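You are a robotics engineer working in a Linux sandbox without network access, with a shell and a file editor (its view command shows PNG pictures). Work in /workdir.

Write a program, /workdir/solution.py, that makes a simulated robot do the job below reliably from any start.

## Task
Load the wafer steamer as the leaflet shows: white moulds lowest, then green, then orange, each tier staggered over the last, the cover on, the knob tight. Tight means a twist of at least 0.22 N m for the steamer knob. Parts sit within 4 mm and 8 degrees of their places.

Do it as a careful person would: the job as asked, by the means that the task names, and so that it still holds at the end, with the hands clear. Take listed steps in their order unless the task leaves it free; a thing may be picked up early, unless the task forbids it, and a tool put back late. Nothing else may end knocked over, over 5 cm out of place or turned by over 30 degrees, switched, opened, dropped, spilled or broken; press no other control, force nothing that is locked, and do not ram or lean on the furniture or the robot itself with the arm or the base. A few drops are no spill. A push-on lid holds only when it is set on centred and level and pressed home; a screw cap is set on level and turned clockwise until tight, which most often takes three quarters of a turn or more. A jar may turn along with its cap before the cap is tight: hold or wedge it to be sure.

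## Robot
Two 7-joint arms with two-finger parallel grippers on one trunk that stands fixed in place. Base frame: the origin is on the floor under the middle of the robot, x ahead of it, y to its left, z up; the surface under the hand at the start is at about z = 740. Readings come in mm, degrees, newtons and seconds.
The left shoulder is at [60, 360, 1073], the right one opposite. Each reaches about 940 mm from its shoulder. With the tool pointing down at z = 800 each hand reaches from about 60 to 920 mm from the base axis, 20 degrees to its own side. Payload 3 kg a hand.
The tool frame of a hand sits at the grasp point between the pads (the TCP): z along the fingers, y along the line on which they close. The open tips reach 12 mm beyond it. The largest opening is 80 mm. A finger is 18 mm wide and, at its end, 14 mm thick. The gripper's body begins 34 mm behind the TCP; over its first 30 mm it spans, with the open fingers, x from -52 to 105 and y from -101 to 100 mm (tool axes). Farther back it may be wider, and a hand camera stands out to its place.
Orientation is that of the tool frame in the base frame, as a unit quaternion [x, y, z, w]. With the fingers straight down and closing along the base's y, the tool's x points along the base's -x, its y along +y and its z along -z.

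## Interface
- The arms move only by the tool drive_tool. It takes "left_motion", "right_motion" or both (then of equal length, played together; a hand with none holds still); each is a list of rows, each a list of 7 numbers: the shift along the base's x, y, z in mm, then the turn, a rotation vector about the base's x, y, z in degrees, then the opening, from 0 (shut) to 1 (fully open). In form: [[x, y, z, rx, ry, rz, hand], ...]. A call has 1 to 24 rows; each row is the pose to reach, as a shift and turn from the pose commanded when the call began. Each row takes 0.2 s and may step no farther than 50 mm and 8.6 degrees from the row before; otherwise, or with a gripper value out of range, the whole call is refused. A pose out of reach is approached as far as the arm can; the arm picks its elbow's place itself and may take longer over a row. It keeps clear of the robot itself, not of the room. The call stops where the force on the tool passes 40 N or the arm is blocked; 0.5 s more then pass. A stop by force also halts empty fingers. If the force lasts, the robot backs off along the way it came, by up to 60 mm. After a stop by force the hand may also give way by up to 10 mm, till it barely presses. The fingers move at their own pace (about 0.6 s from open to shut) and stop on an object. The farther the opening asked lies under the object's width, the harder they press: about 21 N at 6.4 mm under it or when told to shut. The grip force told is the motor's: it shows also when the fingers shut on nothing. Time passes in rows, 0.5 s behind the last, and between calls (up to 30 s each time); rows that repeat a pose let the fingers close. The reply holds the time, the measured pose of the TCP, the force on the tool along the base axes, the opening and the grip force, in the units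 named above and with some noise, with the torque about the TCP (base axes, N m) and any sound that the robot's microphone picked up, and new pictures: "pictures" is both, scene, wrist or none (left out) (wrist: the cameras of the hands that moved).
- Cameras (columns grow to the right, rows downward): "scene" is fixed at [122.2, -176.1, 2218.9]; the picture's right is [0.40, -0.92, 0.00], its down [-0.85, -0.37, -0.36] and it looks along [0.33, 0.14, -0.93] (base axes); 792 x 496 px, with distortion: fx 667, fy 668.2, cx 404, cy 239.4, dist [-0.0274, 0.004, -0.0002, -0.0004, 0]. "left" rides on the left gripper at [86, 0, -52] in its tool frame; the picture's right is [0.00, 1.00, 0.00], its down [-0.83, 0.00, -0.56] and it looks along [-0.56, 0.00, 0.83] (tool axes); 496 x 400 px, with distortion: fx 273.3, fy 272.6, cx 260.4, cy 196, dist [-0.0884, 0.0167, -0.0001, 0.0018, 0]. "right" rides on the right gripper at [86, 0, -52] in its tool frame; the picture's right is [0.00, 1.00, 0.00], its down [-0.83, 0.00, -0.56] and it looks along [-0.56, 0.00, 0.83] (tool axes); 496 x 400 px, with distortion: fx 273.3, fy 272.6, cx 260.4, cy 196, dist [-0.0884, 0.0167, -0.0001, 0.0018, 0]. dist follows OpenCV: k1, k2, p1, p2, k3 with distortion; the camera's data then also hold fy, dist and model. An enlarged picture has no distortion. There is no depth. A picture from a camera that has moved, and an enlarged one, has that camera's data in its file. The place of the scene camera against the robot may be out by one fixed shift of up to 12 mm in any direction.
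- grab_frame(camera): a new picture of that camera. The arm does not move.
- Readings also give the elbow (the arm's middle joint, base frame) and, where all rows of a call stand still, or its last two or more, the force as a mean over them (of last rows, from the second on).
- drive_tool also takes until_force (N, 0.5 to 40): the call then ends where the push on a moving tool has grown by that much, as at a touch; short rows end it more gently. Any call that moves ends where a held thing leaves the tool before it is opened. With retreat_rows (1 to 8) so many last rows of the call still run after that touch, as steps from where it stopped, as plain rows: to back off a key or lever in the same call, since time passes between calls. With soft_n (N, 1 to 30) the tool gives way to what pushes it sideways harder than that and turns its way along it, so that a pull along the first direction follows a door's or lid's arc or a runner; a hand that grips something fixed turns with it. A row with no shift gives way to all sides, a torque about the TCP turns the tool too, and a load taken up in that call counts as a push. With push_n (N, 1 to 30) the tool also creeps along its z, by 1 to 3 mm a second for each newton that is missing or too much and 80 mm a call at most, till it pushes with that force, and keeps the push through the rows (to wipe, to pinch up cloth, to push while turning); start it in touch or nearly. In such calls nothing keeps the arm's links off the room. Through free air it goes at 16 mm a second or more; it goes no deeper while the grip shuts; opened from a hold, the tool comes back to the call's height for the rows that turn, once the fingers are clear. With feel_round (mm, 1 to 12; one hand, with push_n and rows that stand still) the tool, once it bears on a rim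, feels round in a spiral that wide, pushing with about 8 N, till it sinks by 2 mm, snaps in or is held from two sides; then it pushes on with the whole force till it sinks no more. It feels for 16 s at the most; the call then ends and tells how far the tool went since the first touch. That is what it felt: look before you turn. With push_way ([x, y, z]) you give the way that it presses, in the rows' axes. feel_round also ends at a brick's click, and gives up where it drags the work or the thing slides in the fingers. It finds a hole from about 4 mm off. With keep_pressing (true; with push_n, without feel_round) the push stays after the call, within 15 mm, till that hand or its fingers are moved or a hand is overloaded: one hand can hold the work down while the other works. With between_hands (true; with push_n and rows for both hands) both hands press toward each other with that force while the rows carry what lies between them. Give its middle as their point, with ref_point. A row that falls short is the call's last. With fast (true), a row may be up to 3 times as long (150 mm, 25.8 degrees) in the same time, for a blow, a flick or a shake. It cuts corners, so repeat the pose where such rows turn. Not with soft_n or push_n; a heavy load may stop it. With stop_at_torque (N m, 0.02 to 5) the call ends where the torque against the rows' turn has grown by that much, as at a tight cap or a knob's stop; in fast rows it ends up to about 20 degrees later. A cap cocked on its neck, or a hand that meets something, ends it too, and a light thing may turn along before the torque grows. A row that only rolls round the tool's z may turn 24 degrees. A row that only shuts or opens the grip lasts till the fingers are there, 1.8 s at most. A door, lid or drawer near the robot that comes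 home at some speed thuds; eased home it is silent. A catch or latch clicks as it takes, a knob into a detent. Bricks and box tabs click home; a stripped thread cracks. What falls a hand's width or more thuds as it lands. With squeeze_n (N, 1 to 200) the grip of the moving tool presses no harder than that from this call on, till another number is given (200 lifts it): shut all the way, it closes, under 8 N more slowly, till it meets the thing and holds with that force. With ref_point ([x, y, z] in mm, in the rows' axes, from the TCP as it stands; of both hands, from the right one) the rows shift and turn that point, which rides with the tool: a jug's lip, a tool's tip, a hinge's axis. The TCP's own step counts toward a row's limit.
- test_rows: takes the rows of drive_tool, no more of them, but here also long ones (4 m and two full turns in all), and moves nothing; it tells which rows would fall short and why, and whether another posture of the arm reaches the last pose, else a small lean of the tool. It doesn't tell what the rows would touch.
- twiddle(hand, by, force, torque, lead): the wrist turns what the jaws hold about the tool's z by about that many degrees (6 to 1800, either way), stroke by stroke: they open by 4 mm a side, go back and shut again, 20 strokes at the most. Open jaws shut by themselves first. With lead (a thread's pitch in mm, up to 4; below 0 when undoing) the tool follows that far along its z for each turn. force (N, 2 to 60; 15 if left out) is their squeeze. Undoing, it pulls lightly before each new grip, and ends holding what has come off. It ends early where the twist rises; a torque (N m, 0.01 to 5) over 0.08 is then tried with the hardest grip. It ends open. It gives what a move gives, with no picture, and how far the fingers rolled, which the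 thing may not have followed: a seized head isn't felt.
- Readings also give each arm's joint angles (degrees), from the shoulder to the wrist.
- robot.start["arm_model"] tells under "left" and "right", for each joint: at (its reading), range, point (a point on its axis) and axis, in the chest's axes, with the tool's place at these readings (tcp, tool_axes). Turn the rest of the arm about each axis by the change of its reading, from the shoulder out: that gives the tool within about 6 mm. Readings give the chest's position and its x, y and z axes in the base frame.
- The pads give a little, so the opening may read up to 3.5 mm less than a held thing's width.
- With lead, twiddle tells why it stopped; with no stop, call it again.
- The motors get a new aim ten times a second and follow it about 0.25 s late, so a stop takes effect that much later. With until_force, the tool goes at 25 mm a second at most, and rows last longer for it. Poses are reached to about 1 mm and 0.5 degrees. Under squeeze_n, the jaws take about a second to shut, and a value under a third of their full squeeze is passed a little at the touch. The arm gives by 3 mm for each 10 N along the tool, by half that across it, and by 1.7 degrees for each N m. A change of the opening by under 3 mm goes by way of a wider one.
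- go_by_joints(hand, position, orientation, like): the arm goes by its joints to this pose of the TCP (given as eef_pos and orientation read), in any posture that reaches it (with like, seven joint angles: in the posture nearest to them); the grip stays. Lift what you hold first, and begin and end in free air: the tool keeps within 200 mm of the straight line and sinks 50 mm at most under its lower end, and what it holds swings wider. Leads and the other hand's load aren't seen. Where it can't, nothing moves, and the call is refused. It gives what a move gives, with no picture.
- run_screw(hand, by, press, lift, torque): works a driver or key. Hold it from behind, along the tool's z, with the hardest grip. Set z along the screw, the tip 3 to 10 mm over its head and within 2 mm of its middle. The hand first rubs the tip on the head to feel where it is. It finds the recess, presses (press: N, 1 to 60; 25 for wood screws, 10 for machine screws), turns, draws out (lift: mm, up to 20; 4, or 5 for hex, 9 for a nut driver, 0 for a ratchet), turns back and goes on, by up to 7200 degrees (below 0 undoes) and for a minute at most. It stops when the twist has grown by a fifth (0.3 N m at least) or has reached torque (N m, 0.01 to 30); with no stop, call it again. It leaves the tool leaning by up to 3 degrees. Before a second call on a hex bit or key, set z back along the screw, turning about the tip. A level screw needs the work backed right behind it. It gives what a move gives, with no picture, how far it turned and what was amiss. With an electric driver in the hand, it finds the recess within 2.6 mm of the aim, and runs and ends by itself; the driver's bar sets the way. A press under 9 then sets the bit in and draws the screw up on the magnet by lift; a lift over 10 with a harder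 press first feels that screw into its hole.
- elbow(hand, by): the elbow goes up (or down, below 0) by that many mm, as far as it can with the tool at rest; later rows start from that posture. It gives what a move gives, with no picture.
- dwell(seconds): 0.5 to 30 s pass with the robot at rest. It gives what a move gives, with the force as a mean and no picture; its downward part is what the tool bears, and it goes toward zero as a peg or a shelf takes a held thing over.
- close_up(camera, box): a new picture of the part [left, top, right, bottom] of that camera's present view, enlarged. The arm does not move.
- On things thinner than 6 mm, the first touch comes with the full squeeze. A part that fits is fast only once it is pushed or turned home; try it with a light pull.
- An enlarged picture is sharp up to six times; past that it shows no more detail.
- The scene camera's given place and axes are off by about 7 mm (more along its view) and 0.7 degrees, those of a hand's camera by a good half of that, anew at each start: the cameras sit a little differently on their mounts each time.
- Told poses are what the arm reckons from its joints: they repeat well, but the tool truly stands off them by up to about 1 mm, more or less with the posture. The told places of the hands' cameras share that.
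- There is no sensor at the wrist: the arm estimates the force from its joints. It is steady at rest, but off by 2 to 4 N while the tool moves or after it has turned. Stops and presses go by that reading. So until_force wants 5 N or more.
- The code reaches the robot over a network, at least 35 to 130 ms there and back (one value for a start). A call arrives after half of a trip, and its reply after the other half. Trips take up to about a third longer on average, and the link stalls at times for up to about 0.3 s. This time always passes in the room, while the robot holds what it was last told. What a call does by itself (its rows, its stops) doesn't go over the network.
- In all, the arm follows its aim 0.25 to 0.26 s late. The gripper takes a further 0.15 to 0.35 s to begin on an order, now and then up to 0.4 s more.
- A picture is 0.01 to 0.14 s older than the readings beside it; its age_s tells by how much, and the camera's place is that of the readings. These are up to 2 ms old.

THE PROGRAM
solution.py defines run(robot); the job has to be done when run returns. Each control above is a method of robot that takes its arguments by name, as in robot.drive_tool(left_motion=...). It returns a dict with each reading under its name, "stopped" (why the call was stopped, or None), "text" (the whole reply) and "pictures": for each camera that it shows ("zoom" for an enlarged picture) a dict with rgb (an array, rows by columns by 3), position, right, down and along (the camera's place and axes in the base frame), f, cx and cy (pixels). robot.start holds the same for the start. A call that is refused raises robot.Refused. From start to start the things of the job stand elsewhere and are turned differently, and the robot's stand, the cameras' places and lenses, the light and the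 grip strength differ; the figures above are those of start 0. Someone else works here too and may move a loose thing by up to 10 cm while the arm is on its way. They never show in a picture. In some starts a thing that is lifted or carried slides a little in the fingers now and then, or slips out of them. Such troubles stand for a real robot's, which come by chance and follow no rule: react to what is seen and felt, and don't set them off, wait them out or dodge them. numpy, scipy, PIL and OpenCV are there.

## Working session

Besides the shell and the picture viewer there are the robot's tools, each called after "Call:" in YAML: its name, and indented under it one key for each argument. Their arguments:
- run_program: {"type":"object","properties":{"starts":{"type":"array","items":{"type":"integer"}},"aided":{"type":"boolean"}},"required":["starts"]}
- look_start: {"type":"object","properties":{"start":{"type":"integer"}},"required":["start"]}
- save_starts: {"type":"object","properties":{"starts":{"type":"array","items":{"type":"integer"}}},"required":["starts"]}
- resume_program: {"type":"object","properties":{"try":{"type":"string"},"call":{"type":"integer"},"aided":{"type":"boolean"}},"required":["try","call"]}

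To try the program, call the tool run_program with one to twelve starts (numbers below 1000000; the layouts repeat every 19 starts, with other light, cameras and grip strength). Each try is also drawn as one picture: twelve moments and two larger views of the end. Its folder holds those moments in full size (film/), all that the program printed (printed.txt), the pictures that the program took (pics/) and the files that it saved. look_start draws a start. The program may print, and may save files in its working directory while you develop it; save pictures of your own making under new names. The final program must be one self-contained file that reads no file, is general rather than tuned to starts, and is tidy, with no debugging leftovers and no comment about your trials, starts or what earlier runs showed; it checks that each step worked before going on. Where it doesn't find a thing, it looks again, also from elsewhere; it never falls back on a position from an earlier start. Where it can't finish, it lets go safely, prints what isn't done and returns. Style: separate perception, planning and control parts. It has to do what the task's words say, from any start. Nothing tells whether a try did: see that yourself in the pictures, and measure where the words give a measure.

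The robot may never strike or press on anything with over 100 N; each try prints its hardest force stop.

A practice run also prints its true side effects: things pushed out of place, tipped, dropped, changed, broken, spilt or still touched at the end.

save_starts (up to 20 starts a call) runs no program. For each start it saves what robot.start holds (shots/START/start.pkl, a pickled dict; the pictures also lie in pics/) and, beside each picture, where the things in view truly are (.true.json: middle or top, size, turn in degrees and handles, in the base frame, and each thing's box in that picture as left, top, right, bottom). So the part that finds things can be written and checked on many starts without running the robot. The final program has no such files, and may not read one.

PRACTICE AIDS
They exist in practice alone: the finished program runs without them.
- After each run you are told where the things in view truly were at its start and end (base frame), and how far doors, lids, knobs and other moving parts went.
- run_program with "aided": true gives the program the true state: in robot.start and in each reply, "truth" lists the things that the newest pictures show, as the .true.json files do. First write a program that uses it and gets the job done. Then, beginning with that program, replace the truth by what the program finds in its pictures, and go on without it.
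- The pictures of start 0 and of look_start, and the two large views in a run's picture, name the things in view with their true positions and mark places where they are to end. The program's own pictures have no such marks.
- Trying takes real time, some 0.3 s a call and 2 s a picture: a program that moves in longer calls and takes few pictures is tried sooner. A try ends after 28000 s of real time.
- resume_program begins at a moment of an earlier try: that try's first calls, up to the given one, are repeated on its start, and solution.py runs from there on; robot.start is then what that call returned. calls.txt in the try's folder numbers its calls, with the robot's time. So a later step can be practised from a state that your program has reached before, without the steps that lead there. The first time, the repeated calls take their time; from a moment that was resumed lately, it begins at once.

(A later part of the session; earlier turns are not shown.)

```bash
cd /workdir && ls && wc -l src/*.py && cat src/0_head.py && cat src/1_perception.py
```

```text
__pycache__
dev
pics
runs
shots
solution.py
src
start0
  200 src/0_head.py
  360 src/1_perception.py
  310 src/2_planning.py
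  313 src/3_control.py
 1183 total
"""Load the wafer steamer: three staggered tiers of moulds, the cover, the knob.

Lengths are in mm, angles in degrees, forces in N. A part's own frame has its origin
in the middle of its underside, with z up.
"""
import copy
import itertools
from dataclasses import dataclass, field, replace

import cv2
import numpy as np
from scipy import ndimage
from scipy.optimize import least_squares
from scipy.spatial.transform import Rotation

# =====================================================================================
# Geometry of the parts and of the hand
# =====================================================================================

NOMINAL_TABLE_Z = 740.0
TIER_COLOURS = ("white", "green", "orange")
UP = np.array([0.0, 0.0, 1.0])

COLLAR_TOP, HEX_TOP, ROD_TOP = 18.0, 110.0, 140.0
HEX_RADIUS, THREAD_RADIUS, TIP_RADIUS, THREAD_PITCH = 5.75, 4.0, 3.0, 1.25
SEAT_DISTANCE, LOBE_RADIUS, PLATE_TOP, SEAT_RING_TOP = 50.0, 33.0, 3.0, 7.0
TIER_HEIGHT, HUB_RADIUS = 32.0, 12.0


def about_z(angle):
    return Rotation.from_rotvec(np.multiply.outer(angle, UP), degrees=True).as_matrix()


def about_y(angle):
    return Rotation.from_rotvec(np.multiply.outer(angle, [0.0, 1.0, 0.0]), degrees=True).as_matrix()


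def heading(angle):
    """Level unit vector(s) at this angle from the x axis."""
    angle = np.radians(angle)
    return np.stack([np.cos(angle), np.sin(angle), np.zeros_like(angle)], axis=-1)


def bearing(vector):
    return float(np.degrees(np.arctan2(vector[1], vector[0])))


def wrap(angle, period=360.0):
    return (angle + period / 2) % period - period / 2


def level_distance(a, b):
    return np.linalg.norm(np.asarray(a)[..., :2] - np.asarray(b)[..., :2], axis=-1)


def at_height(point, z):
    return np.array([point[0], point[1], z], float)


def circle(radius, z, count=48, centre=(0, 0, 0), arc=(0, 360), hole=False):
    """An outline: rows of a point and of the direction that leads off the material."""
    out = heading(arc[0] + (np.arange(count) + 0.5) * (arc[1] - arc[0]) / count)
    return np.hstack([centre + radius * out + z * UP, -out if hole else out])


def hexagon(radius, z, hole=False):
    """Outline of a hexagon with a corner on the x axis."""
    side = np.repeat(np.arange(6) * 60.0, 6)
    share = np.tile(np.linspace(0.1, 0.9, 6), 6)[:, None]
    points = radius * ((1 - share) * heading(side) + share * heading(side + 60)) + z * UP
    return np.hstack([points, heading(side + (210 if hole else 30))])


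def knob_outline(z):
    angle = np.arange(0.0, 360.0, 5.0)
    radius = 16.8 + 1.2 * np.cos(np.radians(6 * angle))
    lean = np.degrees(np.arctan2(7.2 * np.sin(np.radians(6 * angle)), radius))
    return np.hstack([radius[:, None] * heading(angle) + z * UP, heading(angle + lean)])


def lobe_outline(angle, holes=True):
    centre = SEAT_DISTANCE * heading(angle)
    parts = [circle(LOBE_RADIUS, PLATE_TOP, 40, centre, (angle - 130, angle + 130))]
    if holes:
        parts += [circle(2.8, PLATE_TOP, 8, centre + 14 * heading(angle + 30 + 60 * k), hole=True)
                  for k in range(6)]
    return np.vstack(parts)


def cylinder(radius, bottom, top, centre=(0, 0, 0)):
    """Points on the side and the top of an upright cylinder."""
    step = min(radius, 10.0)
    rings = [(radius, z) for z in np.arange(top, bottom - 0.1, -step)] + [(radius, bottom)]
    rings += [(r, top) for r in np.arange(radius - 14, 0, -14)]
    return np.vstack([circle(r, z, max(8, int(0.7 * r)), centre)[:, :3] for r, z in rings])


@dataclass(frozen=True, eq=False)
class Kind:
    """The shape of one kind of part, and where the pads take it."""
    name: str
    radius: float
    height: float
    disc: tuple             # radius and height of the circle by which it is spotted
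    outline: np.ndarray     # edges that stand out against the table
    solids: tuple
    symmetry: float = 0.0   # the turn that leaves it the same; 0 if it is round
    grip_height: float = 0.0
    grip_width: float = 0.0
    opening: float = 0.0


LOBES = (0.0, 120.0, 240.0)
FOOT = Kind("foot", 68.0, ROD_TOP, (66.0, 5.0), circle(66.0, 5.0, 72),
            (cylinder(68, 0, 5), cylinder(HEX_RADIUS, 5, HEX_TOP), cylinder(THREAD_RADIUS, HEX_TOP, ROD_TOP)))
LEAF = Kind("leaf", 83.0, TIER_HEIGHT, (LOBE_RADIUS, PLATE_TOP),
            np.vstack([lobe_outline(a) for a in LOBES] + [hexagon(6.1, TIER_HEIGHT, hole=True)]),
            (cylinder(HUB_RADIUS, 0, TIER_HEIGHT),
             *(cylinder(LOBE_RADIUS, 0, SEAT_RING_TOP, SEAT_DISTANCE * heading(a)) for a in LOBES)),
            symmetry=120.0, grip_height=23.5, grip_width=24.0, opening=46.0)
MOULD = Kind("mould", 26.5, 18.0, (26.5, 18.0), circle(26.5, 18.0), (cylinder(26.5, 0, 18),),
             grip_height=16.0, grip_width=53.0, opening=68.0)
COVER = Kind("cover", 86.0, 22.0, (85.0, 3.5),
             np.vstack([circle(85.0, 3.5, 72), circle(4.5, 21.3, 16, hole=True)]),
             (cylinder(86, 0, 4), cylinder(13, 4, 22)),
             grip_height=20.0, grip_width=26.0, opening=48.0)
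KNOB = Kind("knob", 18.0, 20.0, (16.8, 20.0), knob_outline(20.0), (cylinder(18, 0, 20),),
            symmetry=60.0, grip_height=13.0, grip_width=32.0, opening=52.0)

PAD_CENTRE = np.array([0.0, 0.0, 3.0])
CAMERA_MOUNT = np.array([86.0, 0.0, -52.0])
CAMERA_AXIS = np.array([-0.562, 0.0, 0.827])
FULL_OPENING = 80.0

# Boxes in the tool frame, each as its x, y and z range.
HAND_BOXES = np.array([
    [(-21, 21), (-104, 104), (-130, -34)],      # body
    [(-26, 26), (-60, 60), (-112, -62)],
    [(-32, 32), (-32, 32), (-112, -88)],        # flange
    [(-52, -20), (-26, 26), (-84, -44)],        # box on the back
    [(28, 58), (-6, 6), (-100, -76)],           # camera bar
    [(58, 85), (-6, 6), (-88, -66)],
    [(76, 113), (-14, 14), (-82, -46)],         # camera
    [(-45, 45), (-45, 45), (-260, -110)],       # wrist
    [(0, 85), (0, 90), (-160, -110)],
], float)


def finger_boxes(opening):
    half = opening / 2
    return np.array([box for sign in (-1, 1) for box in (
        [(-9, 9), sorted((sign * half, sign * (half + 14))), (-8, 12)],
        [(-11, 11), sorted((sign * (half + 6), sign * (half + 27))), (-36, -8)])], float)


@dataclass(eq=False)
class Part:
    """A part and where it was seen."""
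    kind: Kind
    position: np.ndarray
    yaw: float = 0.0
    tints: list = field(default_factory=list)

    @property
    def rotation(self):
        return about_z(self.yaw)

    @property
    def solids(self):
        return [self.position + solid @ self.rotation.T for solid in self.kind.solids]


@dataclass(frozen=True, eq=False)
class ToolPose:
    """A pose of the tool with the closing line level.

    At yaw 0 the camera is on the robot's side; the yaw is not wrapped, so that it tells
    which way round the wrist has turned. A positive tilt raises the camera's side.
    """
    position: np.ndarray
    yaw: float = 0.0
    tilt: float = 0.0

    @property
    def rotation(self):
        return tool_rotation(self.yaw, self.tilt)

    def raised(self, by):
        return replace(self, position=self.position + by * UP)


def tool_rotation(yaw, tilt):
    return about_z(yaw) @ about_y(tilt) @ np.diag([-1.0, 1.0, -1.0])


def pose_with(tool_point, at, yaw, tilt):
    """The pose that brings a point of the tool frame to a place."""
    return ToolPose(at - tool_rotation(yaw, tilt) @ tool_point, yaw, tilt)


# =====================================================================================
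# Perception
# =====================================================================================

SIGHT_RANGE = 620.0
EDGE_SWELL = 0.4        # pixels
TINTS = {"white": (0.04, -0.08), "green": (-0.35, -0.65), "orange": (0.45, -0.75)}


class View:
    """A hand camera's picture, its geometry, and which of its pixels are unobstructed."""

    def __init__(self, picture, mounting_error):
        self.picture = picture
        self.rgb = np.asarray(picture["rgb"], np.float32)
        smooth = cv2.GaussianBlur(self.rgb, (0, 0), 0.9)
        red, blue = smooth[..., 0], smooth[..., 2]
        channels = np.dstack([smooth, 0.8 * blue - np.minimum(red, 1.2 * blue)])
        self.gradients = [cv2.Sobel(channels, cv2.CV_32F, *order, scale=1 / 8) for order in ((1, 0), (0, 1))]
        self.warmth = np.log((red + 8) / (blue + 8))
        self.clear = np.zeros(self.rgb.shape[:2], np.float32)
        self.clear[3:-3, 3:-3] = 1
        self.correct(mounting_error)

    def correct(self, mounting_error):
        """Apply a shift and a turn, in the camera's own axes, to its told pose."""
        axes = np.stack([self.picture[name] for name in ("right", "down", "along")], axis=1)
        self.position = self.picture["position"] + axes @ mounting_error[:3]
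        self.axes = axes @ Rotation.from_rotvec(mounting_error[3:], degrees=True).as_matrix()

    def project(self, points):
        picture = self.picture
        local = (points - self.position) @ self.axes
        depth = np.maximum(local[..., 2], 1.0)
        x, y = local[..., 0] / depth, local[..., 1] / depth
        if picture.get("dist") is not None:
            k1, k2, p1, p2, k3 = picture["dist"]
            r = np.minimum(x * x + y * y, 2.5)
            gain = 1 + r * (k1 + r * (k2 + r * k3))
            u, v = np.clip(x, -2, 2), np.clip(y, -2, 2)
            x, y = (x * gain + 2 * p1 * u * v + p2 * (r + 2 * u * u),
                    y * gain + 2 * p2 * u * v + p1 * (r + 2 * v * v))
        return np.stack([picture["cx"] + picture["f"] * x,
                         picture["cy"] + picture.get("fy", picture["f"]) * y], axis=-1)

    def pixels_per_mm(self, point):
        return self.picture["f"] / max((point - self.position) @ self.axes[:, 2], 30.0)

    def sees(self, points):
        return sample(self.clear, self.project(points)) > 0.99

    def behind(self, solids):
        """This view without the pixels that these convex solids cover."""
        view = copy.copy(self)
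        view.clear = self.clear.copy()
        for solid in solids:
            hull = cv2.convexHull(np.clip(self.project(solid), -3e4, 3e4).astype(np.int32))
            cv2.fillConvexPoly(view.clear, hull, 0)
            cv2.polylines(view.clear, [hull], True, 0, 5)
        return view

    def table_mask(self):
        """Pixels that show the blue table; glare leaves it paler."""
        limit = np.where(self.rgb[..., 2] > 245, -0.2, -0.36)
        return (self.warmth < limit).astype(np.float32)

    def edge_strength(self, pixels, normals, on_table):
        """Change along the normals: toward blue for an edge against the table, else of any colour."""
        change = sum(sample(g, pixels) * normals[..., k:k + 1] for k, g in enumerate(self.gradients))
        if on_table:
            return np.maximum(change[..., 3], 0)
        return np.sqrt((change[..., :3] ** 2).mean(axis=-1))


def sample(image, pixels):
    """Bilinear samples of an image at any array of pixels; zero outside it."""
    flat = np.clip(pixels, -10, 1e4).reshape(-1, 2).astype(np.float32)
    padded = np.resize(flat, (len(flat) // 512 + 1, 512, 2))
    values = cv2.remap(image, padded, None, cv2.INTER_LINEAR)
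    return values.reshape(-1, *image.shape[2:])[:len(flat)].reshape(pixels.shape[:-1] + image.shape[2:])


def hand_solids(position, rotation, opening, margin):
    """What a hand's camera sees of its own hand, as convex solids."""
    boxes = np.concatenate([finger_boxes(opening), HAND_BOXES[:1]]) + [-margin, margin]
    return [position + np.array(list(itertools.product(*box))) @ rotation.T for box in boxes]


@dataclass(frozen=True, eq=False)
class Match:
    """An outline laid over a view.

    It is moved by steps of six numbers: a shift along and a turn about `axes`, the turn
    through `pivot`, which is a point of the part's frame.
    """
    view: View
    outline: np.ndarray
    position: np.ndarray
    rotation: np.ndarray
    on_table: bool = True
    axes: np.ndarray = field(default_factory=lambda: np.eye(3))
    pivot: np.ndarray = field(default_factory=lambda: np.zeros(3))
    support: float = 0.0    # the share of the visible outline that lies on an edge
    visible: float = 0.0

    @property
    def yaw(self):
        return bearing(self.rotation[:, 0])

    def poses(self, steps):
        rotations = Rotation.from_rotvec(steps[:, 3:] @ self.axes.T, degrees=True).as_matrix() @ self.rotation
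        return self.position + steps[:, :3] @ self.axes.T + (self.rotation - rotations) @ self.pivot, rotations

    def moved(self, step):
        positions, rotations = self.poses(np.array([step], float))
        return replace(self, position=positions[0], rotation=rotations[0])

    def trace(self, steps):
        """Pixels and picture normals of the outline after each step."""
        positions, rotations = self.poses(steps)
        turned = rotations.transpose(0, 2, 1)
        points = positions[:, None] + self.outline[:, :3] @ turned
        pixels = self.view.project(points)
        along = self.view.project(points + 0.1 * np.cross(UP, self.outline[:, 3:]) @ turned) - pixels
        normals = along[..., ::-1] * [-1, 1]
        return pixels, normals / (np.linalg.norm(normals, axis=-1, keepdims=True) + 1e-9)

    def search(self, *ranges):
        """The best of a grid of steps, given as the values to try for each of the six numbers."""
        steps = np.array(list(itertools.product(*(np.atleast_1d(r) for r in ranges))), float)
        scores = []
        for chunk in np.array_split(steps, len(steps) // 1000 + 1):
            pixels, normals = self.trace(chunk)
            across = self.view.edge_strength(pixels, normals, self.on_table)
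            along = self.view.edge_strength(pixels, normals[..., ::-1] * [-1, 1], False)
            seen = sample(self.view.clear, pixels)
            scores.append((seen * across / (across + 2 * along + 5)).sum(axis=1) / (seen.sum(axis=1) + 5))
        return self.moved(steps[np.argmax(np.concatenate(scores))])

    def nearest_edges(self, pixels, normals, reach):
        """For each outline point: the offset to an edge along its normal, and whether there is one."""
        offsets = np.linspace(-reach, reach, 2 * int(np.ceil(reach * 2)) + 1)
        probes = pixels[:, None] + offsets[:, None] * normals[:, None]
        strength = self.view.edge_strength(probes, normals[:, None], self.on_table)
        before, middle, after = strength[:, :-2], strength[:, 1:-1], strength[:, 2:]
        peaks = middle * ((middle >= before) & (middle > after)) * np.exp(-(offsets[1:-1] / reach) ** 2)
        best = np.arange(len(pixels)), peaks.argmax(axis=1)
        fraction = (after[best] - before[best]) / (4 * middle[best] - 2 * (before[best] + after[best]) + 1e-6)
        found = offsets[1:-1][best[1]] + np.clip(fraction, -1, 1) * (offsets[1] - offsets[0])
        return found, peaks[best] > 1.5

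    def refine(self, freedom, reach=4.0):
        """Pull the outline onto edges within `reach` mm; `freedom` scales each of the six numbers.

        A seventh unknown takes up the swelling of outlines by blur and glare.
        """
        freedom = np.asarray(freedom, float)
        scale = self.view.pixels_per_mm(self.position + self.rotation @ self.outline[:, :3].mean(axis=0))
        tolerance = max(0.8, 0.25 * scale)
        match, total = self, np.zeros(7)
        for window in np.geomspace(max(reach * scale, 4 * tolerance), 3 * tolerance, 5):
            pixels, normals = match.trace(np.vstack([np.zeros(6), 0.05 * np.eye(6)]))
            seen = sample(self.view.clear, pixels[0]) > 0.99
            offsets, found = match.nearest_edges(pixels[0] + EDGE_SWELL * total[6] * normals[0], normals[0], window)
            slopes = ((pixels[1:] - pixels[0]) * normals[0]).sum(axis=-1).T / 0.05 * freedom
            slopes = np.column_stack([slopes, np.full(len(slopes), EDGE_SWELL)])
            step = np.zeros(7)
            for spread in np.geomspace(2 * window, window / 3.5, 6):
                weights = (seen & found) / (1 + ((offsets - slopes @ step) / spread) ** 2) ** 2
                step = np.linalg.solve(slopes.T * weights @ slopes + np.eye(7),
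                                       slopes.T * weights @ offsets - total)
            total += step
            match = match.moved(step[:6] * freedom)
        fits = seen & found & (np.abs(offsets - slopes @ step) < tolerance)
        return replace(match, support=fits.sum() / max(seen.sum(), 1), visible=seen.mean())


class TableGrid:
    """A level raster over the room in front of the robot."""
    STEP = 2.0
    xs = np.arange(200.0, 1200.0, STEP)
    ys = np.arange(-900.0, 900.0, STEP)
    cells = np.stack(np.meshgrid(xs, ys, [0.0], indexing="ij"), axis=-1)[:, :, 0].astype(np.float32)


def find_discs(view, radius, z, threshold):
    """Centres of level circles of this size that are less blue than their surroundings."""
    pixels = view.project(TableGrid.cells + z * UP)
    seen = cv2.erode((sample(view.clear, pixels) > 0.99).astype(np.uint8), np.ones((3, 3)))
    warmth = cv2.GaussianBlur(np.minimum(sample(view.warmth, pixels), 0.25), (0, 0), 0.7)
    slopes = np.gradient(warmth)
    weight = seen / (np.hypot(*slopes) + 0.03)
    half = int(radius / TableGrid.STEP) + 3
    offsets = np.mgrid[-half:half + 1, -half:half + 1]
    distance = np.hypot(*offsets) + 1e-6
    ring = np.exp(-((distance - radius / TableGrid.STEP) / 0.8) ** 2)
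    score = -sum(cv2.filter2D(slope * weight, -1, ring * offset / distance / ring.sum())
                 for slope, offset in zip(slopes, offsets))
    peaks = (score > threshold) & (score == cv2.dilate(score, np.ones((half, half))))
    return list(TableGrid.cells[peaks][np.argsort(-score[peaks])] + z * UP)


def candidate_poses(view, kind, table_z):
    radius, height = kind.disc
    centres = [at_height(c, table_z) for c in find_discs(view, radius, table_z + height, 0.36)[:16]]
    if kind is not LEAF:
        return [(centre, 0.0) for centre in centres]
    poses = []
    for a, b in itertools.permutations(centres, 2):
        if abs(level_distance(a, b) - SEAT_DISTANCE * np.sqrt(3)) < 6:
            middle = (a + b) / 2 + SEAT_DISTANCE / 2 * heading(bearing(b - a) + 90)
            poses.append((middle, bearing(a - middle)))
    return poses


def confirm(view, table, kind, position, yaw):
    """The fitted outline, if the view shows a part of this kind about there, on the table."""
    match = Match(view, kind.outline, position, about_z(yaw))
    if kind is KNOB:
        match = match.search((-1, 0, 1), (-1, 0, 1), 0, 0, 0, np.arange(0, 60, 5))
    match = match.refine([5, 5, 0, 0, 0, 5 if kind.symmetry else 0])
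    if match.visible < 0.6:
        return None
    scaled = match.refine([5, 5, 5, 0, 0, 1], 2.0)
    if abs(scaled.position[2] - position[2]) > 0.045 * (view.position[2] - position[2]):
        return None
    points = match.position + kind.outline[:, :3] @ match.rotation.T
    away = 6 * kind.outline[:, 3:] @ match.rotation.T
    seen = view.sees(points)
    outside, inside = (sample(table, view.project(points + sign * away))[seen].mean() for sign in (1, -1))
    if scaled.support > (0.4 if kind in (FOOT, COVER) else 0.65) and outside > 0.25 and inside < 0.25:
        return replace(match, support=scaled.support)
    return None


def detect_parts(view, table_z):
    """The parts that this view shows standing on the table."""
    table, parts = view.table_mask(), []
    for kind in (COVER, FOOT, LEAF, MOULD, KNOB):
        matches = [confirm(view, table, kind, position, yaw)
                   for position, yaw in candidate_poses(view, kind, table_z)
                   if np.linalg.norm(position - view.position) < SIGHT_RANGE]
        for match in sorted(filter(None, matches), key=lambda m: -m.support):
            if all(level_distance(match.position, other.position) > kind.disc[0] + other.kind.disc[0] - 4
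                   for other in parts):
                tints = [mould_tint(view, match.position)] if kind is MOULD else []
                parts.append(Part(kind, match.position, match.yaw, tints))
    return parts


def mould_tint(view, position):
    """Log red/green and blue/green of a mould's filling, and a weight that is low under glare."""
    points = position + np.vstack([circle(r, MOULD.height - 1, 16)[:, :3] for r in (5, 10, 15)])
    seen = view.sees(points)
    if not seen.any():
        return 0.0, 0.0, 1e-6
    red, green, blue = np.median(sample(view.rgb, view.project(points[seen])), axis=0) + 4
    return np.log(red / green), np.log(blue / green), 0.02 if green > 235 else 1.0


def colour_name(tints):
    tints = np.array(tints)
    mean = np.average(tints[:, :2], axis=0, weights=tints[:, 2])
    return min(TINTS, key=lambda name: np.linalg.norm((mean - TINTS[name]) * (1.5, 1.0)))


def landmarks(view, parts):
    """(height over the table, rough place, pixel) of the points that a view shows precisely."""
    marks = []
    for part in parts:
        if part.kind in (FOOT, COVER):
            continue
        turn = 1 if part.kind is LEAF else 0
        match = Match(view, part.kind.outline, part.position, part.rotation).refine([9, 9, 9] + [turn] * 3, 2.0)
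        if match.visible > 0.85 and match.support > 0.8:
            height = part.kind.disc[1]
            for offset in SEAT_DISTANCE * heading(np.array(LOBES)) if turn else np.zeros((1, 3)):
                pixel = view.project(match.position + match.rotation @ (offset + height * UP))
                marks.append((height, part.position + part.rotation @ offset, pixel))
    return marks


def calibrate(views, table_z):
    """The camera's mounting error and the table's height that make all views of one hand agree."""
    places, heights, sightings = [], [], []
    for view in views:
        indices, pixels = [], []
        for height, place, pixel in landmarks(view, detect_parts(view, table_z)):
            known = [k for k, p in enumerate(places) if heights[k] == height and level_distance(p, place) < 22]
            if not known:
                places.append(place[:2])
                heights.append(height)
            indices.append(known[0] if known else len(places) - 1)
            pixels.append(pixel)
        if indices:
            sightings.append((view, indices, np.array(pixels)))
    if len(sightings) < 4:
        return None
    start = np.concatenate([np.zeros(6), [table_z], np.ravel(places)])

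    def errors(values):
        points = np.column_stack([values[7:].reshape(-1, 2), values[6] + np.array(heights)])
        rows = [0.3 * (values - start)[:7] / [3, 3, 3, 0.4, 0.4, 0.4, 3]]
        for view, indices, pixels in sightings:
            view.correct(values[:6])
            rows.append((view.project(points[indices]) - pixels).ravel())
        return np.concatenate(rows)

    rough = least_squares(errors, start, loss="soft_l1", f_scale=0.5, x_scale="jac", max_nfev=40).x
    best = least_squares(errors, rough, loss="cauchy", f_scale=0.4, x_scale="jac", max_nfev=40).x
    for view in views:
        view.correct(best[:6])
    return best[:6], best[6]


def span(limit, step):
    return np.arange(-limit, limit + step / 2, step)


def fit_on_table(view, part):
    """The part's precise place in a close view, or None if it is not where it was."""
    match = Match(view, part.kind.outline, part.position, part.rotation)
    match = match.refine([5, 5, 0, 0, 0, 5 if part.kind.symmetry else 0])
    if match.support < 0.55 or match.visible < 0.3:
        return None
    return replace(part, position=match.position, yaw=match.yaw)


def fit_hex_rod(view, foot_position):
    """The hexagon of the bare rod, in an enlarged view from straight above."""
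    match = Match(view, hexagon(HEX_RADIUS, HEX_TOP), foot_position, np.eye(3), on_table=False)
    match = match.search(span(2, 0.15), span(2, 0.15), 0, 0, 0, np.arange(0, 60, 3))
    return match.refine([1, 1, 2, 0, 0, 5], 0.3)


def fit_stacked_leaf(view, position, yaw, holes):
    """A leaf on the rod; its height is known."""
    outline = np.vstack([lobe_outline(angle, holes) for angle in LOBES])
    match = Match(view, outline, position, about_z(yaw))
    return match.search(span(8, 0.8), span(8, 0.8), 0, 0, 0, span(8, 1)).refine([3, 3, 0, 0, 0, 3], 1.5)


HELD_OUTLINES = {
    LEAF: LEAF.outline,
    MOULD: np.vstack([MOULD.outline, circle(24.4, MOULD.height)]),
    COVER: np.vstack([COVER.outline, circle(12.8, 21.6, 32)]),
    KNOB: KNOB.outline,
}


def fit_in_hand(view, kind, position, rotation, tool_yaw):
    """A held part, which may have slid or swung between the pads."""
    match = Match(view, HELD_OUTLINES[kind], position, rotation, on_table=False,
                  axes=about_z(tool_yaw), pivot=kind.grip_height * UP)
    freedom = [3, 1, 3, 0.2, 5, 5 if kind.symmetry else 0]
    turns = span(4, 1) if kind.symmetry else 0
    best = match.search(span(2, 0.4), span(1.2, 0.4), span(1.2, 0.6), 0, span(2, 1), turns).refine(freedom, 1.0)
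    return best
```

```bash
cd /workdir && cat src/2_planning.py
```

```text
# =====================================================================================
# Planning
# =====================================================================================

class Steamer:
    """What is on the foot so far, and where the next parts belong."""

    def __init__(self, centre):
        self.centre = centre
        self.leaf_yaws = []
        self.filled = set()     # (tier, seat)
        self.cover_top = None

    def origin(self, table_z, height=0.0):
        return at_height(self.centre, table_z + height)

    def tier_origin(self, table_z, tier):
        return self.origin(table_z, COLLAR_TOP + tier * TIER_HEIGHT)

    def seat(self, table_z, tier, seat):
        offset = SEAT_DISTANCE * heading(self.leaf_yaws[tier] + LOBES[seat])
        return self.tier_origin(table_z, tier) + offset + PLATE_TOP * UP

    def solids(self, table_z):
        parts = [Part(FOOT, self.origin(table_z))]
        parts += [Part(LEAF, self.tier_origin(table_z, t), yaw) for t, yaw in enumerate(self.leaf_yaws)]
        parts += [Part(MOULD, self.seat(table_z, *place)) for place in self.filled]
        if self.cover_top:
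            parts.append(Part(COVER, self.origin(table_z, self.cover_top - COVER.height)))
        return [solid for part in parts for solid in part.solids]

    def solids_above(self, table_z, z):
        """The steamer cut off below this height."""
        return [np.maximum(s, [-np.inf, -np.inf, z]) for s in self.solids(table_z) if s[:, 2].max() > z + 5]


class World:
    """The map of the table: loose parts, the steamer, and the tall things behind them."""

    def __init__(self):
        self.table_z = NOMINAL_TABLE_Z
        self.parts = []
        self.steamer = None
        self.table = np.zeros(TableGrid.cells.shape[:2], bool)
        self.backdrop = np.empty((0, 3))
        self.sides = (-np.inf, np.inf)

    def loose(self, kind, colour=None):
        return [p for p in self.parts if p.kind is kind and colour in (None, p.tints and colour_name(p.tints))]

    def note_parts(self, view, table_z):
        """Bring the map up to date with what a view shows."""
        if self.steamer and self.steamer.leaf_yaws:
            view = view.behind(self.steamer.solids(table_z))
        table, unseen = view.table_mask(), list(self.parts)
        for part in detect_parts(view, table_z):
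            same = [p for p in unseen if p.kind is part.kind
                    and level_distance(p.position, part.position) < 1.5 * part.kind.disc[0]]
            if same:
                unseen.remove(same[0])
                same[0].position, same[0].yaw = part.position, part.yaw
                same[0].tints += part.tints
            else:
                self.parts.append(part)
        for part in unseen:
            outline = part.kind.outline
            inside = part.position + (outline[:, :3] - 8 * outline[:, 3:]) @ part.rotation.T
            if (sample(table, view.project(inside)) * view.sees(inside)).mean() > 0.6:
                self.parts.remove(part)

    def note_table(self, views):
        """Find the table's extent; a big bite out of it is something tall, such as the leaflet."""
        cells = TableGrid.cells + self.table_z * UP
        for view in views:
            self.table |= sample(view.table_mask() * view.clear, view.project(cells)) > 0.9
        labels, _ = ndimage.label(ndimage.binary_opening(self.table, iterations=3))
        self.table = ndimage.binary_fill_holes(labels == 1 + np.argmax(np.bincount(labels.ravel(), minlength=2)[1:]))
        if not self.table.any():
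            return
        self.sides = tuple(np.percentile(cells[self.table][:, 1], (1, 99)))
        hull = cv2.convexHull(cv2.findNonZero(self.table.astype(np.uint8)))
        hidden = (cv2.fillConvexPoly(np.zeros(self.table.shape, np.uint8), hull, 1) > 0) & ~self.table
        labels, _ = ndimage.label(ndimage.binary_opening(hidden, np.ones((9, 9))))
        tall = np.isin(labels, labels[ndimage.distance_transform_edt(labels) * TableGrid.STEP > 70])
        columns = np.flatnonzero(tall.any(axis=0))
        if len(columns):
            fronts = TableGrid.xs[tall[:, columns].argmax(axis=0)]
            ys = np.arange(TableGrid.ys[columns[0]] - 20, TableGrid.ys[columns[-1]] + 30, 20.0)
            self.backdrop = np.array([
                (np.interp(y, TableGrid.ys[columns], fronts) + back, y, self.table_z + z)
                for y in ys for z in np.arange(0, 281, 20) for back in np.arange(z / 2.1, 200, 40)])

    def obstacles(self, without=None, steamer_from=None):
        """Points on everything that stands on the table."""
        solids = [s for part in self.parts if part is not without and part.kind is not FOOT for s in part.solids]
        if self.steamer:
            solids += self.steamer.solids_above(self.table_z, steamer_from or self.table_z - 5)
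        return np.vstack(solids + [self.backdrop])

    def free_spots(self, radius):
        """Places on the table with room for a part of this radius, and the room to spare."""
        room = ndimage.distance_transform_edt(self.table)[::10, ::10].ravel() * TableGrid.STEP - 20
        spots = (TableGrid.cells[::10, ::10] + self.table_z * UP).reshape(-1, 3)
        for part in self.parts:
            room = np.minimum(room, level_distance(spots, part.position) - part.kind.radius)
        room = np.minimum(room, level_distance(spots, self.steamer.centre) - COVER.radius - 20) - radius
        return spots[room > 12], room[room > 12]


class Kinematics:
    """An arm's model, used to keep to postures well inside its reach and its joints' ranges."""

    def __init__(self, model, chest_position, chest_axes):
        chest = np.array(chest_axes, float)
        self.home = np.array(model["at"], float)
        self.points = np.array(model["point"]) @ chest + chest_position
        self.axes = np.array(model["axis"]) @ chest
        self.tcp = np.array(model["tcp"]) @ chest + chest_position
        self.rotation = (np.array(model["tool_axes"]) @ chest).T
        self.low, self.high = (np.array(model["range"], float) + [12, -12]).T
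        self.low[3:6] = 42, -115, 14      # elbow not straight, wrist not flipped
        self.high[4] = 115

    @property
    def shoulder(self):
        return self.points[0]

    def forward(self, angles):
        rotation, shift = Rotation.identity(len(angles)), np.zeros((len(angles), 3))
        points, axes = [], []
        for joint in range(7):
            points.append(rotation.apply(self.points[joint]) + shift)
            axes.append(rotation.apply(self.axes[joint]))
            turn = Rotation.from_rotvec(axes[-1] * (angles - self.home)[:, joint:joint + 1], degrees=True)
            rotation, shift = turn * rotation, turn.apply(shift - points[-1]) + points[-1]
        return (np.stack(points, axis=1), np.stack(axes, axis=1),
                rotation.apply(self.tcp) + shift, rotation.as_matrix() @ self.rotation)

    def solve(self, poses):
        """For each pose: the degrees to spare at the tightest joint, and the joints' places."""
        positions, yaws, tilts = (np.array([getattr(p, name) for p in poses], float)
                                  for name in ("position", "yaw", "tilt"))
        angles = np.tile(self.home, (len(poses), 1))
        for progress in np.linspace(0.1, 2.5, 25):
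            points, axes, tcp, rotation = self.forward(angles)
            share = min(progress, 1.0)
            wanted = tool_rotation(yaws * share, tilts * np.clip(progress - 1, 0, 1))
            error = np.hstack([(self.tcp + (positions - self.tcp) * share - tcp) / 300,
                               np.cross(rotation, wanted, axis=1).sum(axis=2) / 2])
            jacobian = np.concatenate([np.cross(axes, tcp[:, None] - points) / 300, axes], axis=2)
            pull = np.linalg.solve(jacobian.transpose(0, 2, 1) @ jacobian + 1e-3 * np.eye(6), error[..., None])
            angles += np.clip(np.degrees(jacobian @ pull)[..., 0], -25, 25)
        spare = np.minimum(angles - self.low, self.high - angles).min(axis=1)
        return np.where(np.linalg.norm(error, axis=1) < 0.003, spare, -90.0), points


def clearance(pose, opening, obstacles):
    """Least distance from the hand at this pose to the obstacle points."""
    near = obstacles[level_distance(obstacles, pose.position) < 260]
    boxes = np.concatenate([HAND_BOXES, finger_boxes(opening)])
    local = ((near - pose.position) @ pose.rotation)[:, None]
    outside = np.maximum(np.maximum(boxes[..., 0] - local, local - boxes[..., 1]), 0)
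    return np.sqrt((outside ** 2).sum(axis=-1).min(initial=1e4))


def rate_poses(kinematics, world, poses, opening, obstacles):
    """How good each pose is for working at; minus infinity if it is out of reach or touches something."""
    spare, joints = kinematics.solve(poses)
    scores = np.full(len(poses), -np.inf)
    for k in np.flatnonzero(spare > 0):
        wrist = np.array([joints[k, 5], poses[k].position - 210 * poses[k].rotation[:, 2]])
        if wrist[:, 1].min() < world.sides[0] - 20 or wrist[:, 1].max() > world.sides[1] + 20:
            continue
        room = clearance(poses[k], opening, obstacles)
        if room > 3 and np.linalg.norm(obstacles[:, None] - wrist, axis=-1).min(initial=1e3) > 90:
            scores[k] = min(room, 14) / 5 + min(spare[k], 25) / 15
    return scores


GRIP_TILTS = {
    LEAF: (44.0,),      # the rod passes between the palm and the camera
    MOULD: (0.0, 10.0, -10.0, 20.0, -20.0),
    COVER: (0.0, 15.0, -15.0, 30.0),
    KNOB: (0.0,),
}


def tool_yaws(kinematics):
    return np.sign(kinematics.shoulder[1]) * np.arange(-210.0, 131.0, 10.0)


def grip_pose(kind, position, yaw, tilt):
    """The pads on the part, with the fingertips' lowest corner equally high at any tilt."""
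    dip = 9 * (np.cos(np.radians(tilt)) + abs(np.sin(np.radians(tilt))) - 1)
    return pose_with(PAD_CENTRE, position + (kind.grip_height + dip) * UP, yaw, tilt)


def grip_options(kinematics, world, kind, position, yaws, tilts, obstacles):
    """(score, pose) of the workable ways to hold a part that stands at this place."""
    poses = [grip_pose(kind, position, yaw, tilt) for tilt in tilts for yaw in yaws]
    scores = rate_poses(kinematics, world, poses, kind.opening, obstacles) if poses else []
    return [(score - abs(pose.tilt) / 50, pose) for score, pose in zip(scores, poses) if np.isfinite(score)]


@dataclass(frozen=True)
class Transfer:
    score: float
    pick: ToolPose
    place: ToolPose


def plan_transfer(kinematics, world, part, goal, goal_yaw=None):
    """The best way for one arm to take a part and set it at the goal, or None."""
    kind, yaws = part.kind, tool_yaws(kinematics)
    if goal[2] < world.table_z + 8:
        steamer_from = None
    else:
        steamer_from = goal[2] if kind is MOULD else np.inf
    places = grip_options(kinematics, world, kind, goal, yaws, GRIP_TILTS[kind], world.obstacles(part, steamer_from))
    if goal_yaw is not None:
        yaws = yaws + wrap(part.yaw - goal_yaw, 10.0)
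    elif kind is KNOB:      # each pad across two lobes
        yaws = yaws[yaws % 60 == 0] + wrap(part.yaw, 60.0)
    picks = grip_options(kinematics, world, kind, part.position, yaws,
                         {pose.tilt for _, pose in places}, world.obstacles(part))
    transfers = [Transfer(a + b - abs(place.yaw - pick.yaw) / 300, pick, place)
                 for a, pick in picks for b, place in places if pick.tilt == place.tilt
                 and (goal_yaw is None or abs(wrap(place.yaw - pick.yaw + part.yaw - goal_yaw, kind.symmetry)) < 1)]
    return max(transfers, key=lambda t: t.score, default=None)


def plan_view(kinematics, world, target, distance, tilts, near_yaw):
    """A pose whose camera looks at the target, from straight above if the tilt allows; or None."""
    poses = []
    for tilt, yaw in itertools.product(tilts, tool_yaws(kinematics)):
        sight = -UP if tilt >= 20 else tool_rotation(yaw, tilt) @ CAMERA_AXIS
        poses.append(pose_with(CAMERA_MOUNT, target - distance * sight, yaw, tilt))
    scores = rate_poses(kinematics, world, poses, FULL_OPENING, world.obstacles())
    scores -= [abs(p.yaw - near_yaw) / 60 + tilts.index(p.tilt) for p in poses]
    return poses[np.argmax(scores)] if np.isfinite(scores.max()) else None


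def between(a, b, share):
    return ToolPose(a.position + (b.position - a.position) * share,
                    a.yaw + (b.yaw - a.yaw) * share, a.tilt + (b.tilt - a.tilt) * share)


def plan_route(start, goal, opening, obstacles, load=None):
    """Corners of a route that runs straight in plan and rises where something is in the way."""
    count = int(max(level_distance(start.position, goal.position) / 18,
                    np.hypot(goal.yaw - start.yaw, goal.tilt - start.tilt) / 9)) + 2
    lowest = min(start.position[2], goal.position[2])

    def is_clear(pose):
        if clearance(pose, opening, obstacles) < 18:
            return False
        if load is None:
            return True
        underside = pose.position + pose.rotation @ load.offset
        beneath = obstacles[level_distance(obstacles, underside) < load.kind.radius + 20]
        return not (beneath[:, 2] > underside[2] - 14).any()

    poses = []
    for share in np.linspace(0, 1, count):
        pose = between(start, goal, share)
        pose = pose.raised(lowest - pose.position[2])
        while not is_clear(pose):
            pose = pose.raised(12.0)
        poses.append(pose)
    heights = np.array([pose.position[2] for pose in poses])
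    needed = ndimage.maximum_filter1d(heights, 3)
    needed[[0, -1]] = np.maximum(needed[[0, -1]], [start.position[2], goal.position[2]])
    ramped = (needed - 20.0 * np.abs(np.subtract.outer(np.arange(count), np.arange(count)))).max(axis=1)
    return [pose.raised(rise) for pose, rise in zip(poses, ramped - heights)] + [goal]


def pace(corners, step, turn=7.5):
    """Poses along the corners, one for each row, starting and ending gently."""
    values = np.array([[*c.position, c.yaw, c.tilt] for c in corners])
    change = np.diff(values, axis=0)
    rows = np.maximum(np.linalg.norm(change[:, :3], axis=1) / step, np.linalg.norm(change[:, 3:], axis=1) / turn)
    marks = np.concatenate([[0], np.cumsum(rows + 1e-6)])
    if marks[-1] < 0.4:
        return [corners[-1]]
    speeds = np.array([0.3, 0.7] + [1.0] * max(0, int(np.ceil(marks[-1])) - 2) + [0.7, 0.3])
    stations = np.cumsum(speeds) / speeds.sum() * marks[-1]
    paced = np.column_stack([np.interp(stations, marks, column) for column in values.T])
    return [ToolPose(row[:3], row[3], row[4]) for row in paced]


@dataclass(frozen=True, eq=False)
class Load:
    """A held part and its pose in the tool frame."""
    part: Part
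    offset: np.ndarray
    rotation: np.ndarray

    @property
    def kind(self):
        return self.part.kind

    def pose_for(self, position, tool_yaw, part_yaw=None):
        """The tool pose that stands the part level at this place, turned to `part_yaw` if given."""
        tilt = float(np.degrees(np.arctan2(self.rotation[0, 2], -self.rotation[2, 2])))
        if part_yaw is not None:
            tool_yaw += wrap(part_yaw - bearing(tool_rotation(tool_yaw, tilt) @ self.rotation[:, 0]),
                             self.kind.symmetry)
        return pose_with(self.offset, position, tool_yaw, tilt)
```

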